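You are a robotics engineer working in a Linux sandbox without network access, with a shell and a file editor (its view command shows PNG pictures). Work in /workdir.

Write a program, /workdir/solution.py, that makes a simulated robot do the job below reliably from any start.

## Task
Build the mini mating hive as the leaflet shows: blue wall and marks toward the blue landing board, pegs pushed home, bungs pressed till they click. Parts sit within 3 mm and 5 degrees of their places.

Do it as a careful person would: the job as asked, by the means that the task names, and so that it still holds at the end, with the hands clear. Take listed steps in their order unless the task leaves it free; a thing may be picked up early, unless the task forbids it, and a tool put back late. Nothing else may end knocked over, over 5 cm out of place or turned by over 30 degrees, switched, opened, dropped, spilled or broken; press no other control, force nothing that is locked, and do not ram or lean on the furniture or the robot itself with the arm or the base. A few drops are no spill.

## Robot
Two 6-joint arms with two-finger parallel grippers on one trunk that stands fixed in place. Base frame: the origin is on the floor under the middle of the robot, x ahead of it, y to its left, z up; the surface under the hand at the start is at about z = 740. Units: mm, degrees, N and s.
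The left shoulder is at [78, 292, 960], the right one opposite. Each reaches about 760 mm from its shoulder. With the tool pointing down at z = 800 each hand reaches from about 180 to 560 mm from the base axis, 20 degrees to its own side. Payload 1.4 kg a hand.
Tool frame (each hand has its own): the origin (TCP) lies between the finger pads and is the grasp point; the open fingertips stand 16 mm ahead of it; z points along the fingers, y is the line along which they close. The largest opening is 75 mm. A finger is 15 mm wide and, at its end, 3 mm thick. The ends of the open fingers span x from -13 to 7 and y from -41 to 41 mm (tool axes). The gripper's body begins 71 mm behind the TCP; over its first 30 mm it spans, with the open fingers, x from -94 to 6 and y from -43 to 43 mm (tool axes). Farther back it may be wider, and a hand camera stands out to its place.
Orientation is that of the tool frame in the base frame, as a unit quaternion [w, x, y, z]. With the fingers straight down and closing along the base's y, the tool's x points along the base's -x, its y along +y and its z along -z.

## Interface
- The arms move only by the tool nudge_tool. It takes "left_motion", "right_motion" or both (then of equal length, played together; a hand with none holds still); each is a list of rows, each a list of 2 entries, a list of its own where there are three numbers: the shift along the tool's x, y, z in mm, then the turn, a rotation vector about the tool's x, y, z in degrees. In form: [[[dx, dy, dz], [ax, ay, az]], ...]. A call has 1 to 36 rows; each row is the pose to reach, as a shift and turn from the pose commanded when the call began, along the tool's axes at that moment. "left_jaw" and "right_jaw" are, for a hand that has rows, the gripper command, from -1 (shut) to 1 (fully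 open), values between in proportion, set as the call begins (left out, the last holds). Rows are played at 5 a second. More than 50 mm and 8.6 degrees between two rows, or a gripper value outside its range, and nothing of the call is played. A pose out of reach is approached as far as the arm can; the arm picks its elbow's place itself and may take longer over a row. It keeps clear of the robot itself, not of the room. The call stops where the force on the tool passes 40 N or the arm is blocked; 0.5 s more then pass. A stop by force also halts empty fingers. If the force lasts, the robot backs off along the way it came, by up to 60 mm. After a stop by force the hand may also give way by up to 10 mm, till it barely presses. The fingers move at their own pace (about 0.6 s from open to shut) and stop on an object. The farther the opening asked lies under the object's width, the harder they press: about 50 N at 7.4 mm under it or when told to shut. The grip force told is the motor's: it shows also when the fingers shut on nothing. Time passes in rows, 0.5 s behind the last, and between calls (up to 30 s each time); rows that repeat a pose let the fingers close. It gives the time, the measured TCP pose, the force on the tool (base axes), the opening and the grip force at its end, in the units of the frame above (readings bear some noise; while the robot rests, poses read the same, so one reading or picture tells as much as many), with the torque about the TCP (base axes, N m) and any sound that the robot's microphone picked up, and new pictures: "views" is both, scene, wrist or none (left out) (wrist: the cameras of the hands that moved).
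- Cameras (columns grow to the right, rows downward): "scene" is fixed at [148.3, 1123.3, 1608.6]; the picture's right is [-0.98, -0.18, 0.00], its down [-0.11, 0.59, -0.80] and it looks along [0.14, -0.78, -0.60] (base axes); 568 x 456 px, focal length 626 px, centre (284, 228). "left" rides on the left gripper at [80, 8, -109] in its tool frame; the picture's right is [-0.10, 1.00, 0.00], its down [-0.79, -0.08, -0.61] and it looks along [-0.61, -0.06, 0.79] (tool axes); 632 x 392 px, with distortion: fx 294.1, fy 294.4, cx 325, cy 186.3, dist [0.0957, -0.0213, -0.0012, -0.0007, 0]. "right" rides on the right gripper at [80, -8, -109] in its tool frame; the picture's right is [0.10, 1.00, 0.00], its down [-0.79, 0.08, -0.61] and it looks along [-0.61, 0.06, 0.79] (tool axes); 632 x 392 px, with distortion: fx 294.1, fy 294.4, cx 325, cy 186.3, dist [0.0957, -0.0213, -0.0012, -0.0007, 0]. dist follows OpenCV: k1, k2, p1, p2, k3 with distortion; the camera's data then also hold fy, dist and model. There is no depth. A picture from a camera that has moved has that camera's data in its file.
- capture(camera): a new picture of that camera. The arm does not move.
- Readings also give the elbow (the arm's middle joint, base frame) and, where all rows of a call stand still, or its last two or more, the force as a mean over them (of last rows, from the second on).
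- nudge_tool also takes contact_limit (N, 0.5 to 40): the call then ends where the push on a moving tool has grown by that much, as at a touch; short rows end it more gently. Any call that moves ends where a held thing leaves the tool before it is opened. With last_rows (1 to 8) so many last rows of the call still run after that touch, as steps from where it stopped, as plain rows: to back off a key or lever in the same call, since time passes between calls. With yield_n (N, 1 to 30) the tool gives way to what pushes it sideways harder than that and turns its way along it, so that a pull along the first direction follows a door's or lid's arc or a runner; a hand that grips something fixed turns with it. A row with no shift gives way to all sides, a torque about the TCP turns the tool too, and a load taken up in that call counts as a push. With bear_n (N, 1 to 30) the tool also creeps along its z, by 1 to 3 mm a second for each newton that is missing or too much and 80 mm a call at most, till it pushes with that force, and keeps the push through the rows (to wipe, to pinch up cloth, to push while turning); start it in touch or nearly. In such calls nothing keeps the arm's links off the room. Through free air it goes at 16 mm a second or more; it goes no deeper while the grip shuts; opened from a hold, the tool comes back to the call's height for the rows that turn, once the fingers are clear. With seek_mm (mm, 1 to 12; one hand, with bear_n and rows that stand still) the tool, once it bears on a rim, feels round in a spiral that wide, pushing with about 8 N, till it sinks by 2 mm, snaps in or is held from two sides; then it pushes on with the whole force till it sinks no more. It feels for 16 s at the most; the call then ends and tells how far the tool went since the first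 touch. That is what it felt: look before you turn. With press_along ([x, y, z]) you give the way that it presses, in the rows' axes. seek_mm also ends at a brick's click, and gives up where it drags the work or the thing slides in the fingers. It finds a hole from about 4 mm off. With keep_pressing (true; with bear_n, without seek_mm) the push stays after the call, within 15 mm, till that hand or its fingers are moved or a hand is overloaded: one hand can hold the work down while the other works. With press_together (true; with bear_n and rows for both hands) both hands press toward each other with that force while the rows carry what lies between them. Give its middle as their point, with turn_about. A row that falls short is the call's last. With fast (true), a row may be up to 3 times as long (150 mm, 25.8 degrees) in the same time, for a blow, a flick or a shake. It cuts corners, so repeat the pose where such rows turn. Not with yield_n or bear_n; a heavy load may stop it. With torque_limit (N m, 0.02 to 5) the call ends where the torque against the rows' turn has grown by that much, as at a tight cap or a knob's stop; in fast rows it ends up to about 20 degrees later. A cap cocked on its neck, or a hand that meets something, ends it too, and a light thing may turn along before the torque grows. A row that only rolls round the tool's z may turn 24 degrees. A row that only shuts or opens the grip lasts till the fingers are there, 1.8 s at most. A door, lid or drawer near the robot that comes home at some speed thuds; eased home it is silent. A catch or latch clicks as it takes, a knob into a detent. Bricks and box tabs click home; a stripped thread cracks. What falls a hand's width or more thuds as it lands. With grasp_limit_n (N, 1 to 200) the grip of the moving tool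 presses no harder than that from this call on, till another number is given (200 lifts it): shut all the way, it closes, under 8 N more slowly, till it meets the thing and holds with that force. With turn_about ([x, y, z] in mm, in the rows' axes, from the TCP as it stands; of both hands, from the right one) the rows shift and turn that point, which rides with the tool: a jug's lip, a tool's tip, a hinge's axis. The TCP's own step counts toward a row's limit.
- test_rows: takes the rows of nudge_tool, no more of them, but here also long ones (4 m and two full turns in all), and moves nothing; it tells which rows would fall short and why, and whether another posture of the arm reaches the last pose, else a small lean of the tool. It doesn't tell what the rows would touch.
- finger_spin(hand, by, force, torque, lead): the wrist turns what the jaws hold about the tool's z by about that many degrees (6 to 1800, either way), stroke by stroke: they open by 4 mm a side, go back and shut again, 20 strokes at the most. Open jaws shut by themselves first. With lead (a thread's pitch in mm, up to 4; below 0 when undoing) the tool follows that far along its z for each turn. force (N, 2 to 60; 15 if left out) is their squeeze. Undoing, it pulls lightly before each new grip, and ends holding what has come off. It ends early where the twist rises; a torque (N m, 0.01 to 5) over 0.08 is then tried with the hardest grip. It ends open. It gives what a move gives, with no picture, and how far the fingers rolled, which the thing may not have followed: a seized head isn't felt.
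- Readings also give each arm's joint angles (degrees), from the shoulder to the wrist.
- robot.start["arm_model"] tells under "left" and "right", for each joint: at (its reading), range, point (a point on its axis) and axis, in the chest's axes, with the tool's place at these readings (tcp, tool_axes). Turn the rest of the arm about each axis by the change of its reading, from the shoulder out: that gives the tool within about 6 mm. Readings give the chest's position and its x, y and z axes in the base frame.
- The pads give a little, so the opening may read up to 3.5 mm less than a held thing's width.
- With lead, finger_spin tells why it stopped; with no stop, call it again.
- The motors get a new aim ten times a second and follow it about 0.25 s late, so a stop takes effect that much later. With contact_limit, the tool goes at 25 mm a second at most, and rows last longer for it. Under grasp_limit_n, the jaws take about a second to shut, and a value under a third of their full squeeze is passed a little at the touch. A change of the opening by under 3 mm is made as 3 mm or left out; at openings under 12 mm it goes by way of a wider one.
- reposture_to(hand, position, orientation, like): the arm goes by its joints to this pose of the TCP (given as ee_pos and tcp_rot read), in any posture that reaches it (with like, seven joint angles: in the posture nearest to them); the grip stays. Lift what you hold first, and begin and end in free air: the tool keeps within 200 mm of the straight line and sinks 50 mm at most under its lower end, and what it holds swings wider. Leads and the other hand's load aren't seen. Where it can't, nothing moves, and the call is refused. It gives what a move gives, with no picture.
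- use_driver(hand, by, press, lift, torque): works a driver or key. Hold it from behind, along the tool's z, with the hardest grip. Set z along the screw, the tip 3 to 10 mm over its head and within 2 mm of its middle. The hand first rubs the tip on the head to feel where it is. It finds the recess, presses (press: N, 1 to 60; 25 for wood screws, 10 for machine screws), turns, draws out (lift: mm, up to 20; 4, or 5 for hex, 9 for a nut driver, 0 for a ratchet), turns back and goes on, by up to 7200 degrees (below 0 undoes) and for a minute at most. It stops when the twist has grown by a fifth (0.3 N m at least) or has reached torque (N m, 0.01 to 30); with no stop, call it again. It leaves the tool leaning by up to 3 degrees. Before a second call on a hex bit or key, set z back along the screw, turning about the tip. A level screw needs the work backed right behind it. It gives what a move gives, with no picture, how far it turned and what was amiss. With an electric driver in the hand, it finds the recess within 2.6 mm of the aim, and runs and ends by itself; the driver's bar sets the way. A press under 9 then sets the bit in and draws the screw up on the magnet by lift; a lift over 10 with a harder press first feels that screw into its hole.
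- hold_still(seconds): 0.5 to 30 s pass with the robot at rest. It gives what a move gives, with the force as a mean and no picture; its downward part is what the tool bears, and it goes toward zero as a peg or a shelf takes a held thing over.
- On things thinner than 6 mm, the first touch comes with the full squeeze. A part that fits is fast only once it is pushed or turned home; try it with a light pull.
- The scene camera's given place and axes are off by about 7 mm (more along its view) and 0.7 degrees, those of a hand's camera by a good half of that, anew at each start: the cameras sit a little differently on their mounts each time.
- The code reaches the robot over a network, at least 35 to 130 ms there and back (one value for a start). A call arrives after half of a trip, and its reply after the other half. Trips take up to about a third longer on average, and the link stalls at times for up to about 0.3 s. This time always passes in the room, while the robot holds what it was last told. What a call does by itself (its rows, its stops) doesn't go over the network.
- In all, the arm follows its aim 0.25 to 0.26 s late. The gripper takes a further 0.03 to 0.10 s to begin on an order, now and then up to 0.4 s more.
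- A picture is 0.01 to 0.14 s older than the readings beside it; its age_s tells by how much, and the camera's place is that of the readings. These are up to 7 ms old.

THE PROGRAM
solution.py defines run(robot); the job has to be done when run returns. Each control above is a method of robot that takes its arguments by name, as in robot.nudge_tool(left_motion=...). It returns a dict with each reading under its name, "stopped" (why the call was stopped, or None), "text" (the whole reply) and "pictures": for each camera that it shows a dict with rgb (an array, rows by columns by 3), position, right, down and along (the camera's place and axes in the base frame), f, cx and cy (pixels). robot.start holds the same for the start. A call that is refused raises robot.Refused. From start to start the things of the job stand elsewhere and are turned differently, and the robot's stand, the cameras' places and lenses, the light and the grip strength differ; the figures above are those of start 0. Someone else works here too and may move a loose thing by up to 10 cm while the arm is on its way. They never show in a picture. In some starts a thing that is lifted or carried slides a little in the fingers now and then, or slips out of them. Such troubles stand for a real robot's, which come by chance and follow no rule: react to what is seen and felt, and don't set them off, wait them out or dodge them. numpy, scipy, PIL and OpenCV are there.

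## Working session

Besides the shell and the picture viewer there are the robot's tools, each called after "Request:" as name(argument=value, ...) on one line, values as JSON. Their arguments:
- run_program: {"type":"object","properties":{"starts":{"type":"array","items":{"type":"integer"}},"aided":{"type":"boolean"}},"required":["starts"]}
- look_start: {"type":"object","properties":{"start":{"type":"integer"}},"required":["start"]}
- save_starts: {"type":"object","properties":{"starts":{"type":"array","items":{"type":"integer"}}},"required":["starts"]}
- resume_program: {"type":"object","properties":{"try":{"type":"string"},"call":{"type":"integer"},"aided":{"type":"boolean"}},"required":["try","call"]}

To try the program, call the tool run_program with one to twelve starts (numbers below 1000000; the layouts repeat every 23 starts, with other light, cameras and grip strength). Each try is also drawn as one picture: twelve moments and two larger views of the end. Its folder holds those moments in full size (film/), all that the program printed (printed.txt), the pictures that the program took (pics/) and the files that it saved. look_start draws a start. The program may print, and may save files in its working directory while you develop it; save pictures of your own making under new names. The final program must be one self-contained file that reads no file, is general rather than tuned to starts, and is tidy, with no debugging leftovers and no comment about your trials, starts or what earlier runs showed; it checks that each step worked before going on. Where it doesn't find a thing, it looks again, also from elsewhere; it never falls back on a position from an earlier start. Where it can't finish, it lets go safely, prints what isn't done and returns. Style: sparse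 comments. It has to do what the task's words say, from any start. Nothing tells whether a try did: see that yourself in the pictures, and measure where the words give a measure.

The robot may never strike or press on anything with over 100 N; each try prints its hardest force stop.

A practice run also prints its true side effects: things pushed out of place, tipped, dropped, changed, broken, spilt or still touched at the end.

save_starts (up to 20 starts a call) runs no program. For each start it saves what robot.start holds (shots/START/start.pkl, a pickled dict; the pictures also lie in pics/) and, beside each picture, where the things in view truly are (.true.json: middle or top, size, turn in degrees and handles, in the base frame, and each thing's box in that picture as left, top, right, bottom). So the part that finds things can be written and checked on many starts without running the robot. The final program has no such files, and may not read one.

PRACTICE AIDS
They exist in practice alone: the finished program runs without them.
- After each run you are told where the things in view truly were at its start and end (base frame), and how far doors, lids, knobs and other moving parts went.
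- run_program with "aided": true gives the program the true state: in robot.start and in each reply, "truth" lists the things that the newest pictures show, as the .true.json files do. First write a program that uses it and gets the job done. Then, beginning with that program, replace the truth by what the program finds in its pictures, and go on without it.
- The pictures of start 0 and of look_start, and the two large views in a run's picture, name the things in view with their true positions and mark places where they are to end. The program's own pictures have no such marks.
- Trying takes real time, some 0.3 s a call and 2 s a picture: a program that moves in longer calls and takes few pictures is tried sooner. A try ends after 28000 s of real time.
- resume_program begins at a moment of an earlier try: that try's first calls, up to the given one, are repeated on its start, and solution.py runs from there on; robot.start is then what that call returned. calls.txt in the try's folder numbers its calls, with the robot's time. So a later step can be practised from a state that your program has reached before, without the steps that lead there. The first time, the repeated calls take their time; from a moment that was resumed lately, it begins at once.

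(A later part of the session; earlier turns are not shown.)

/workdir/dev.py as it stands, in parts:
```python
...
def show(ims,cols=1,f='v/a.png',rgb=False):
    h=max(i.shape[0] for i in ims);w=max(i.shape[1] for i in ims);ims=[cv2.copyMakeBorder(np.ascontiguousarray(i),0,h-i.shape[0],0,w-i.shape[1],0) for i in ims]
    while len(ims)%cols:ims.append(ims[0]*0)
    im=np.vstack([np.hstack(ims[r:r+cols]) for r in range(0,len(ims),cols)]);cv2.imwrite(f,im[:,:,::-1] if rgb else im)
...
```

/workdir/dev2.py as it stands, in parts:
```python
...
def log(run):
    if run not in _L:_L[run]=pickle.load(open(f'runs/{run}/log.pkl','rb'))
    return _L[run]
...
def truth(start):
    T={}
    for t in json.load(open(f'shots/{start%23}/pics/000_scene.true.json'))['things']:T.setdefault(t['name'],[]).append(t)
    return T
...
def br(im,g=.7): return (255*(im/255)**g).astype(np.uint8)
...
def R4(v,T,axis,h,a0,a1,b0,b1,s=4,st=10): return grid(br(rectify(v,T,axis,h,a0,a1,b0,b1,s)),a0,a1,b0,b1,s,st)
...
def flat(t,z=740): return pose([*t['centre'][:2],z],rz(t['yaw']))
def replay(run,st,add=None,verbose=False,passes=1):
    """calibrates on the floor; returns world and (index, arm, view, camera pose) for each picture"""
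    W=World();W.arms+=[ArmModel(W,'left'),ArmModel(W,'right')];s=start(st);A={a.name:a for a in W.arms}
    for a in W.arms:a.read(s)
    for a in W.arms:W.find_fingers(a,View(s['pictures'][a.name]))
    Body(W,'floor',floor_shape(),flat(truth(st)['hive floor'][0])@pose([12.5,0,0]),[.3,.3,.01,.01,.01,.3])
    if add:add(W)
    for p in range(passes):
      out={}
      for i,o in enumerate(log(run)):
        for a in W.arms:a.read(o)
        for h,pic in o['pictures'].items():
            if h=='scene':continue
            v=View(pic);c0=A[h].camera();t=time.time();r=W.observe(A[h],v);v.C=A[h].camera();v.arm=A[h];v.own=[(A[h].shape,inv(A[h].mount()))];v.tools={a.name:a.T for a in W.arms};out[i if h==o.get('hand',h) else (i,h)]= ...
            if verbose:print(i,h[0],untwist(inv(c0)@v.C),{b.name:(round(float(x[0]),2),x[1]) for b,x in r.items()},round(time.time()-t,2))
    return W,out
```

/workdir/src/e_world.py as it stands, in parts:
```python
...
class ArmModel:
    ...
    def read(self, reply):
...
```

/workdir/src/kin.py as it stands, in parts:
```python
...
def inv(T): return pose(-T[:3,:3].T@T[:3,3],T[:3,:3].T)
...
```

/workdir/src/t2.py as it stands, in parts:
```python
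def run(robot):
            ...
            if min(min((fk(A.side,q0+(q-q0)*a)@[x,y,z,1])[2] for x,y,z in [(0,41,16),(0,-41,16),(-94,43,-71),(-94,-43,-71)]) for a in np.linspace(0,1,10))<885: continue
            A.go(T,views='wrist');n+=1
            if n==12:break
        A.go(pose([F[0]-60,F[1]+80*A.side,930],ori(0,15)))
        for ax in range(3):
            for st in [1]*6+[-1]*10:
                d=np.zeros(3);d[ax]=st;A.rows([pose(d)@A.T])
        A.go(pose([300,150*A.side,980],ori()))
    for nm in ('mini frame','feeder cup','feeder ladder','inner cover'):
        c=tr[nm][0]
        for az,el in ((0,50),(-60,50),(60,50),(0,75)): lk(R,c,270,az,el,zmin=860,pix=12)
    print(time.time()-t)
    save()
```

View /workdir/v/b.png

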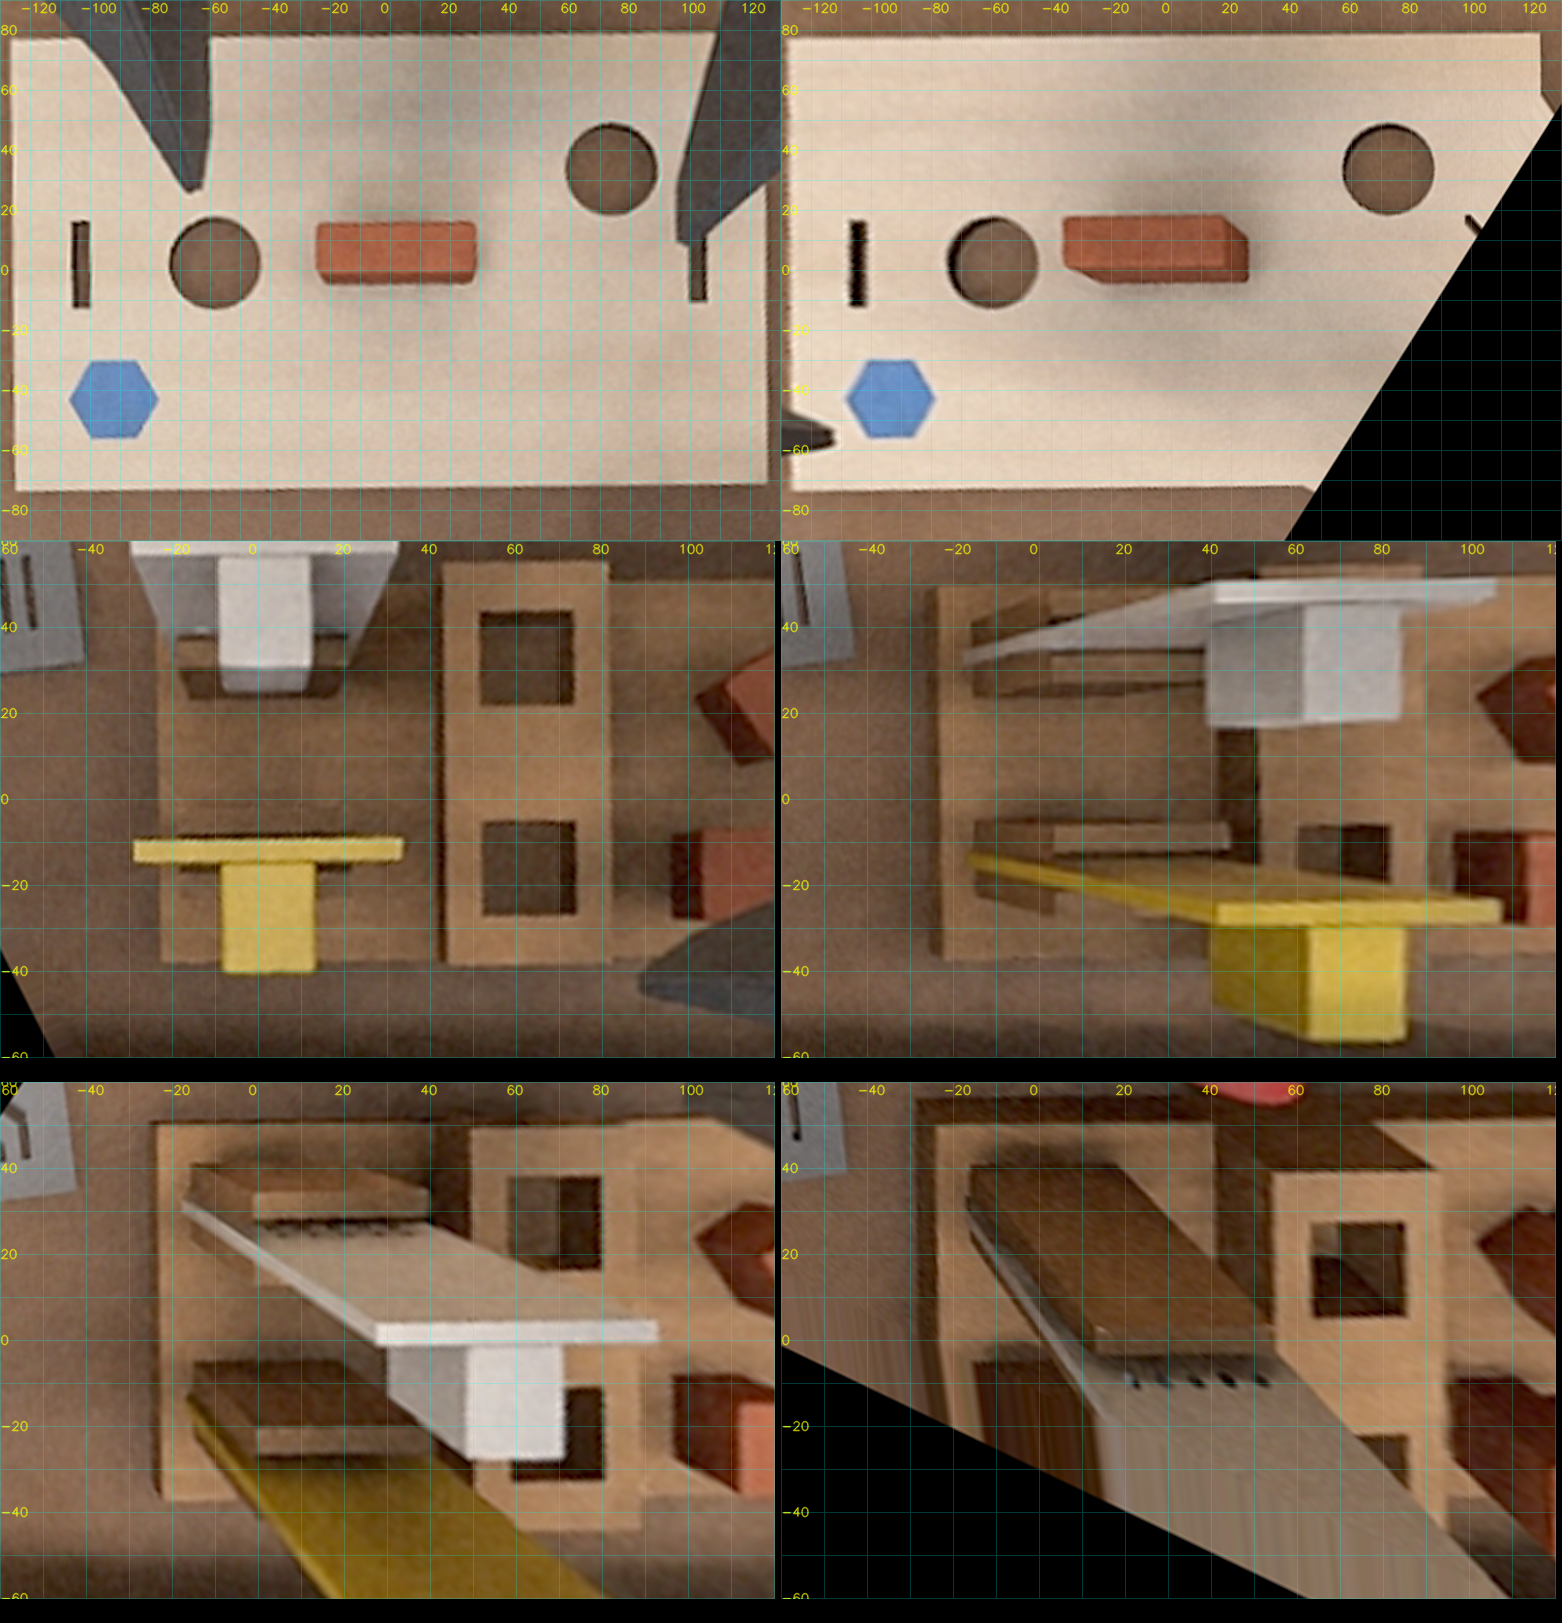

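View /workdir/v/a.png

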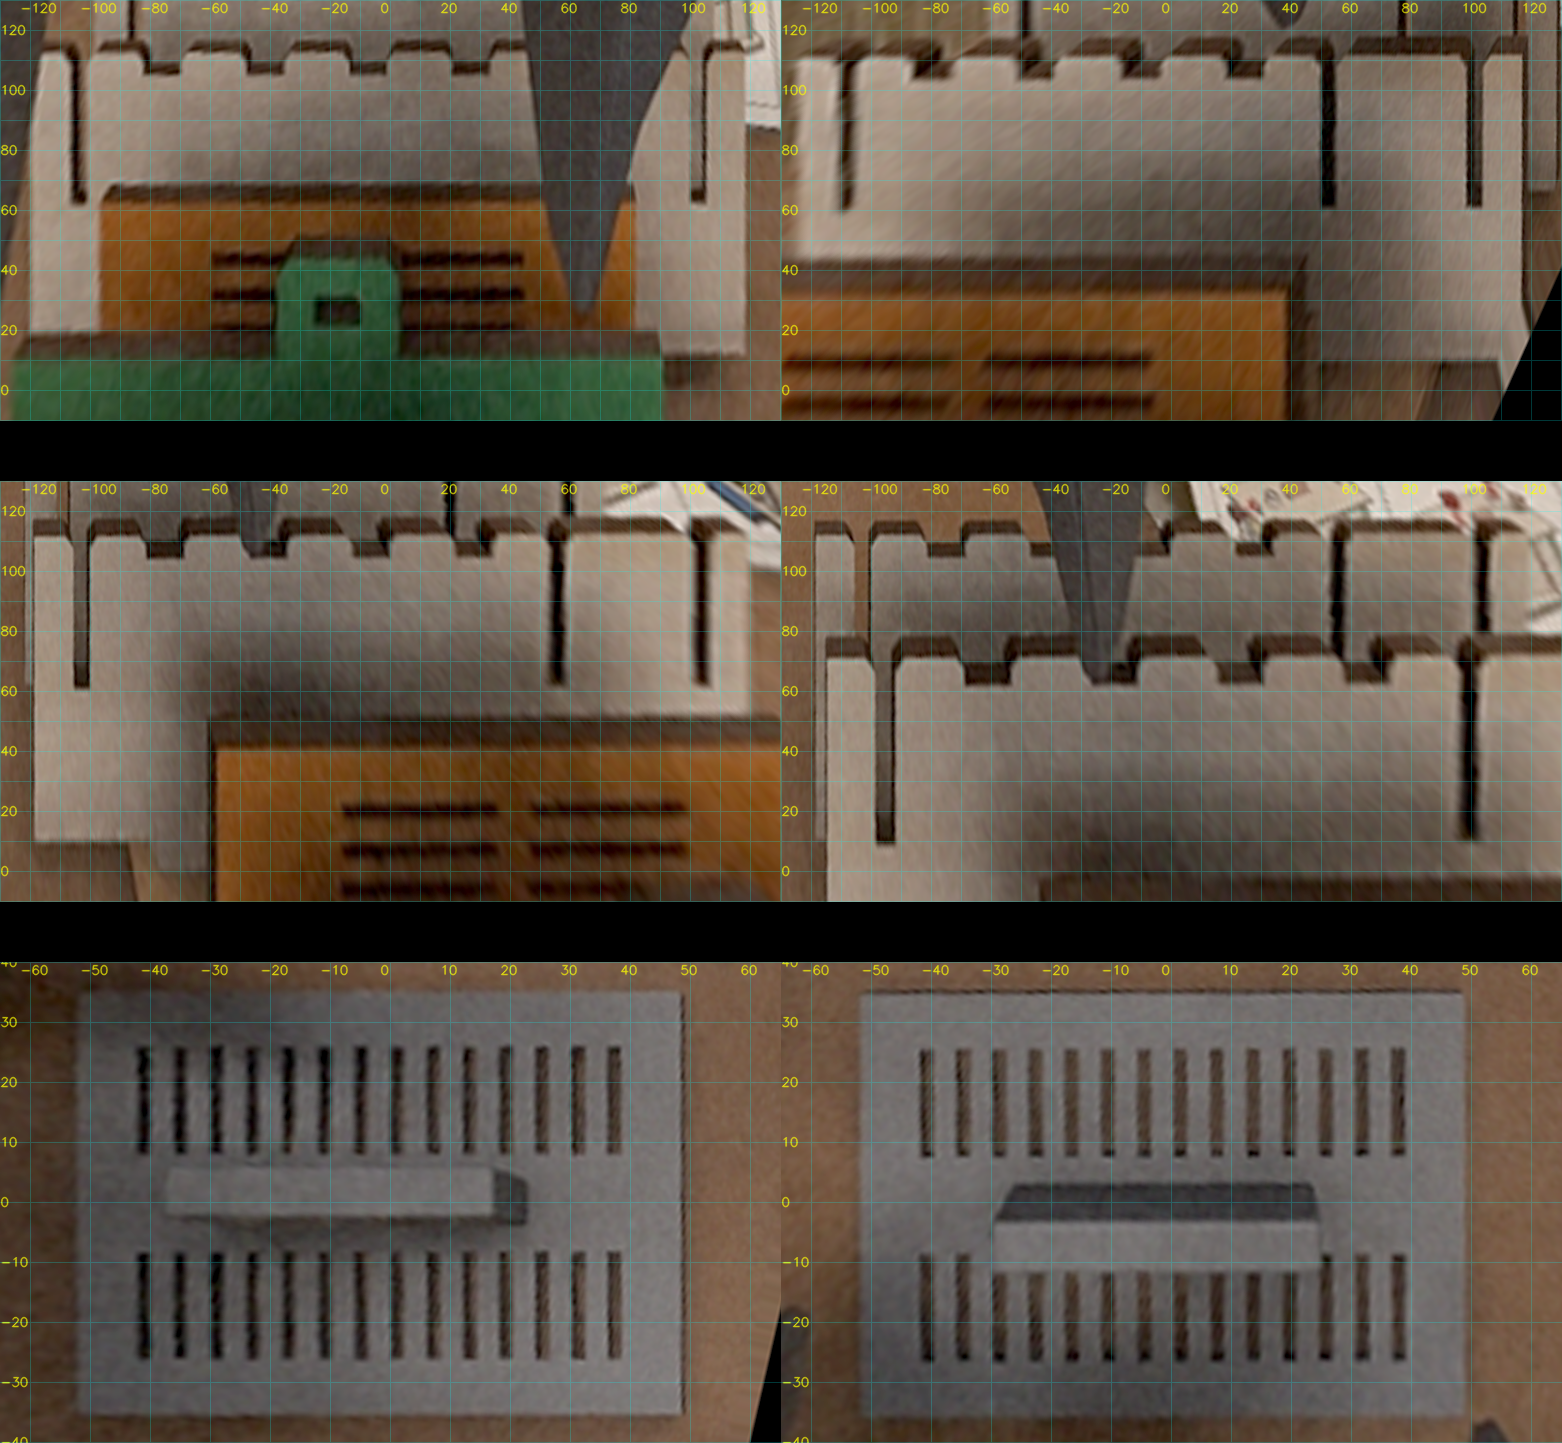

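```bash
cd /workdir; python3 - <<'E'
exec(open('dev2.py').read())
ims=[]
for run in ['006_start15','006_start21','006_start35','006_start36']:
    L=log(run);idx=[i for i,o in enumerate(L) if o['pictures'] and i>=120];print(run,idx)
    if run[-2:] in('15','21'):
      for i in idx:
        im=cv2.resize(L[i]['pictures']['right']['rgb'][:300,60:572],None,fx=.75,fy=.75,interpolation=cv2.INTER_AREA);cv2.putText(im,run[-2:]+':'+str(i),(5,20),0,.6,(0,255,255),2);ims.append(im)
show(ims,4)
E
```

```text
006_start15 [127, 128, 129, 130, 131, 132, 133, 134, 135, 136, 137, 138]
006_start21 [127, 128, 129, 130, 131, 132, 133, 134, 135, 136, 137, 138, 139]
006_start35 [128, 129, 130, 131, 132, 133, 134, 135, 136]
006_start36 [128, 129, 130, 131, 132, 133, 134, 135, 136]
```

View /workdir/v/a.png

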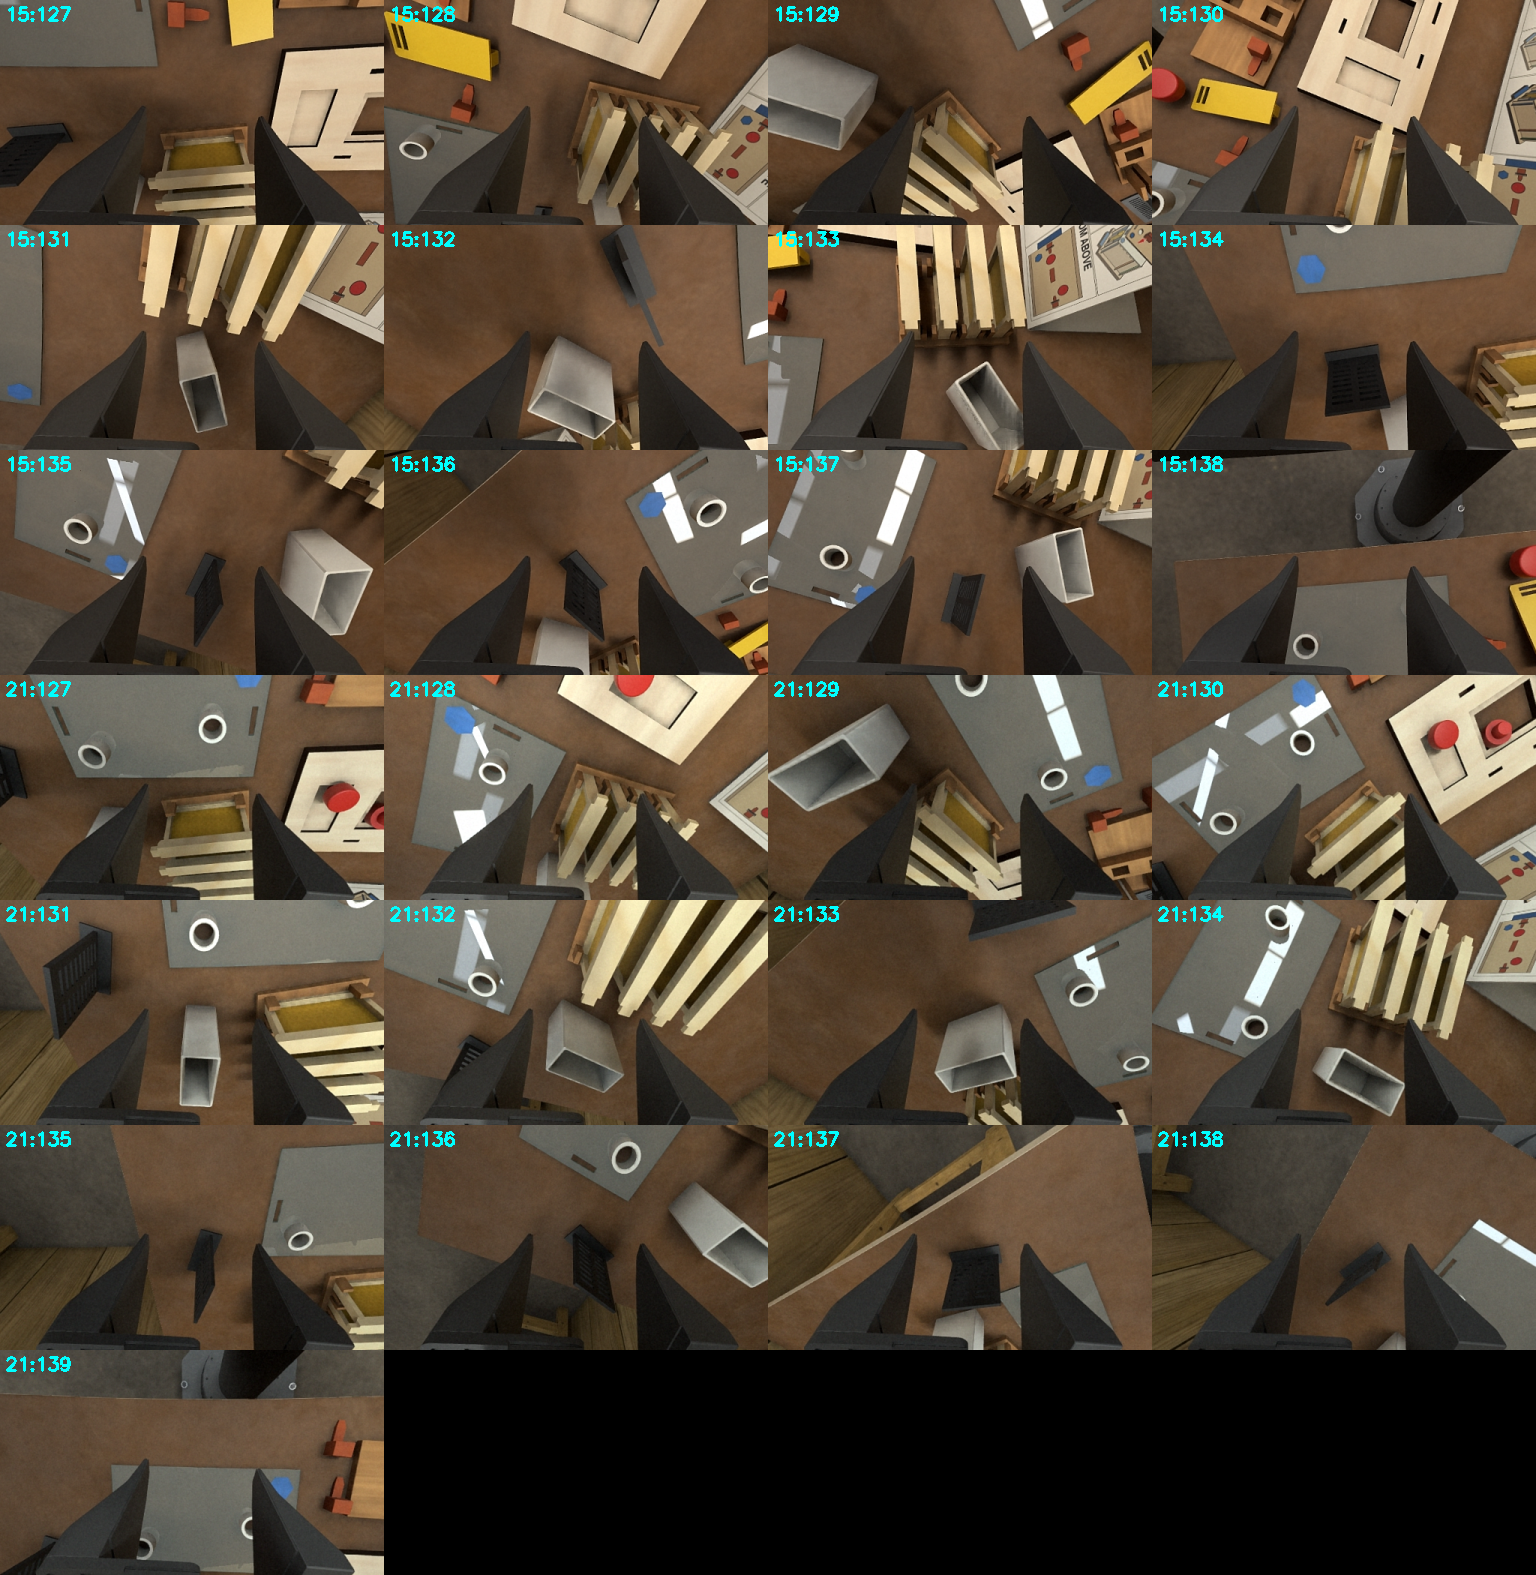

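```bash
cd /workdir; python3 - <<'E'
exec(open('dev2.py').read())
W,V=replay('006_start21',21,passes=2)
t=truth(21)
for k in ('mini frame','feeder cup','feeder ladder','inner cover'):print(k,t[k][0]['centre'],t[k][0]['yaw'])
F=flat(t['mini frame'][0],750);C=flat(t['inner cover'][0]);La=flat(t['feeder ladder'][0]);Cu=flat(t['feeder cup'][0])
im=[R4(V[i],inv(V[i].C)@F,'y',-9,-80,80,-15,85,4.5) for i in (127,131)]
im+=[R4(V[i],inv(V[i].C)@F,'z',76,-80,80,-30,70,4.5) for i in (132,134)]
im+=[R4(V[i],inv(V[i].C)@C,'z',3,-120,120,-75,75,3) for i in (130,134)]
im+=[np.hstack([R4(V[i],inv(V[i].C)@La,'y',0,-45,45,-10,102,4) for i in (131,137)]),R4(V[134],inv(V[134].C)@Cu,'z',97,-50,50,-30,30,7)]
show(im,2,'v/a.png')
E
```

```text
mini frame [453.0, -89.0, 788.0] -83.0
feeder cup [498.0, -224.0, 788.0] -6.0
feeder ladder [399.0, -333.0, 789.0] -19.0
inner cover [341.0, -139.0, 751.0] -91.0
```

View /workdir/v/a.png

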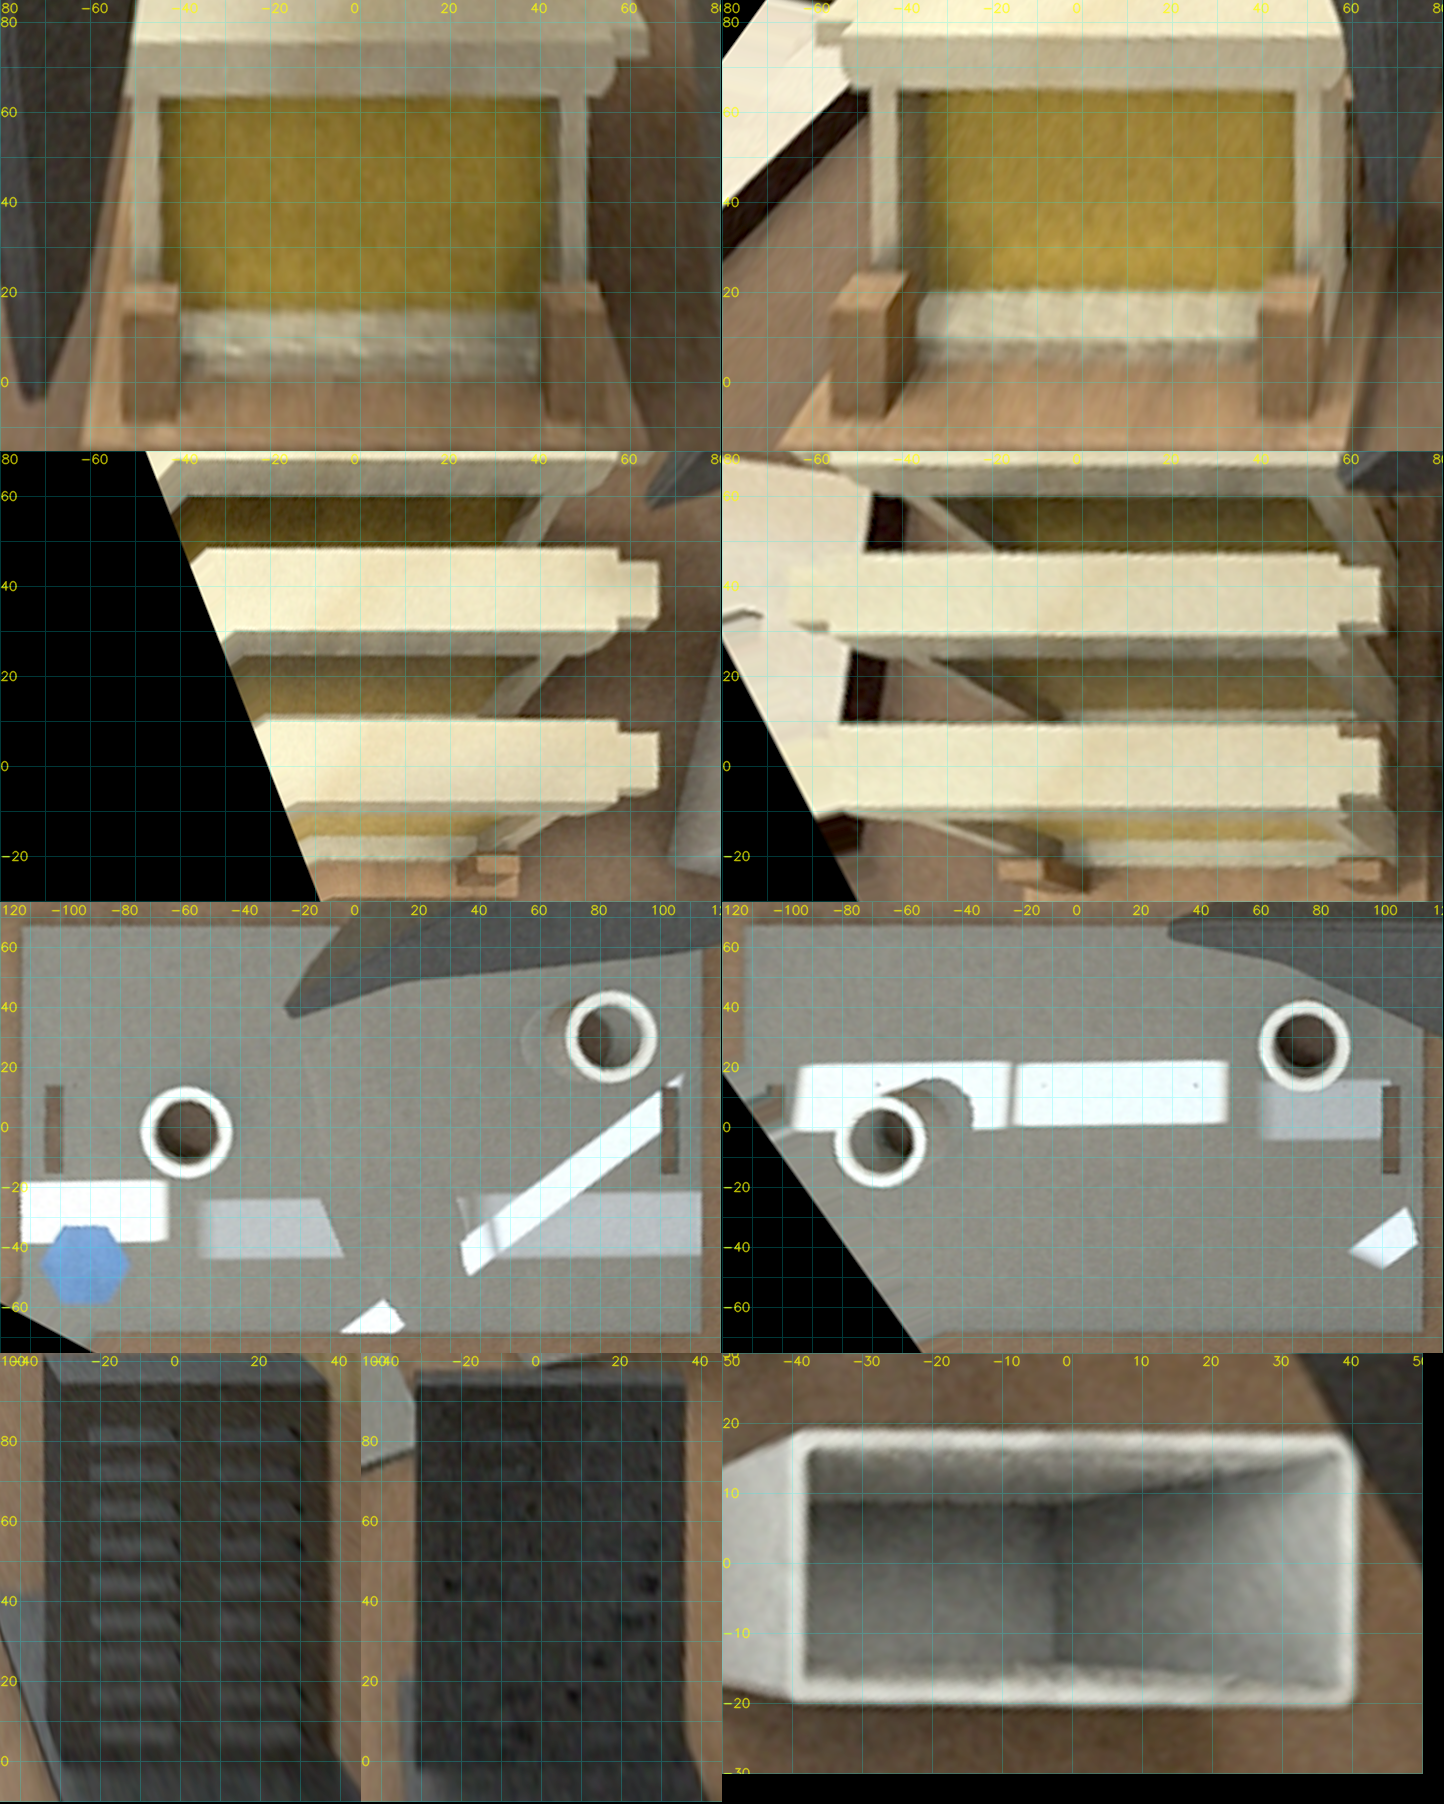

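```bash
cd /workdir; python3 - <<'E'
exec(open('dev2.py').read())
def crop(run,i,x,y,r=40,s=4.5):
    o=log(run)[i];im=o['pictures'][o['hand']]['rgb'];im=cv2.copyMakeBorder(im,60,60,60,60,0);x=int(x)+60;y=int(y)+60
    return br(cv2.resize(im[y-r:y+r,x-r:x+r],(360,360),interpolation=cv2.INTER_CUBIC))
f=lambda x,y:((x%384)/.75+60,(y%225)/.75)
ims=[crop('006_start15',128,*f(463,103)),crop('006_start15',129,*f(1076,52)),crop('006_start15',130,*f(1232,152)),crop('006_start15',130,*f(1260,55)),crop('006_start15',129,*f(1127,128)),crop('006_start15',127,*f(190,15)),
crop('006_start21',139,*f(340,1440)),crop('006_start21',139,*f(340,1496)),crop('006_start21',130,*f(1443,735)),crop('006_start21',130,*f(1497,731)),crop('006_start21',127,*f(342,797)),
crop('005_start1',1,148/.8,22/.8),crop('005_start1',4,120/.8,(467-314)/.8),crop('005_start1',10,284/.8,(1135-942)/.8),crop('005_start1',11,(615-506)/.8,(1082-942)/.8),crop('005_start1',4,65/.8,(505-314)/.8,60),
crop('006_start15',130,*f(1233,103),60),crop('006_start15',128,*f(440,50),60),crop('006_start15',129,*f(1110,85),60),crop('005_start1',8,(770-506)/.8,(775-628)/.8)]
show(ims,4)
E
```

```text
(no output)
```

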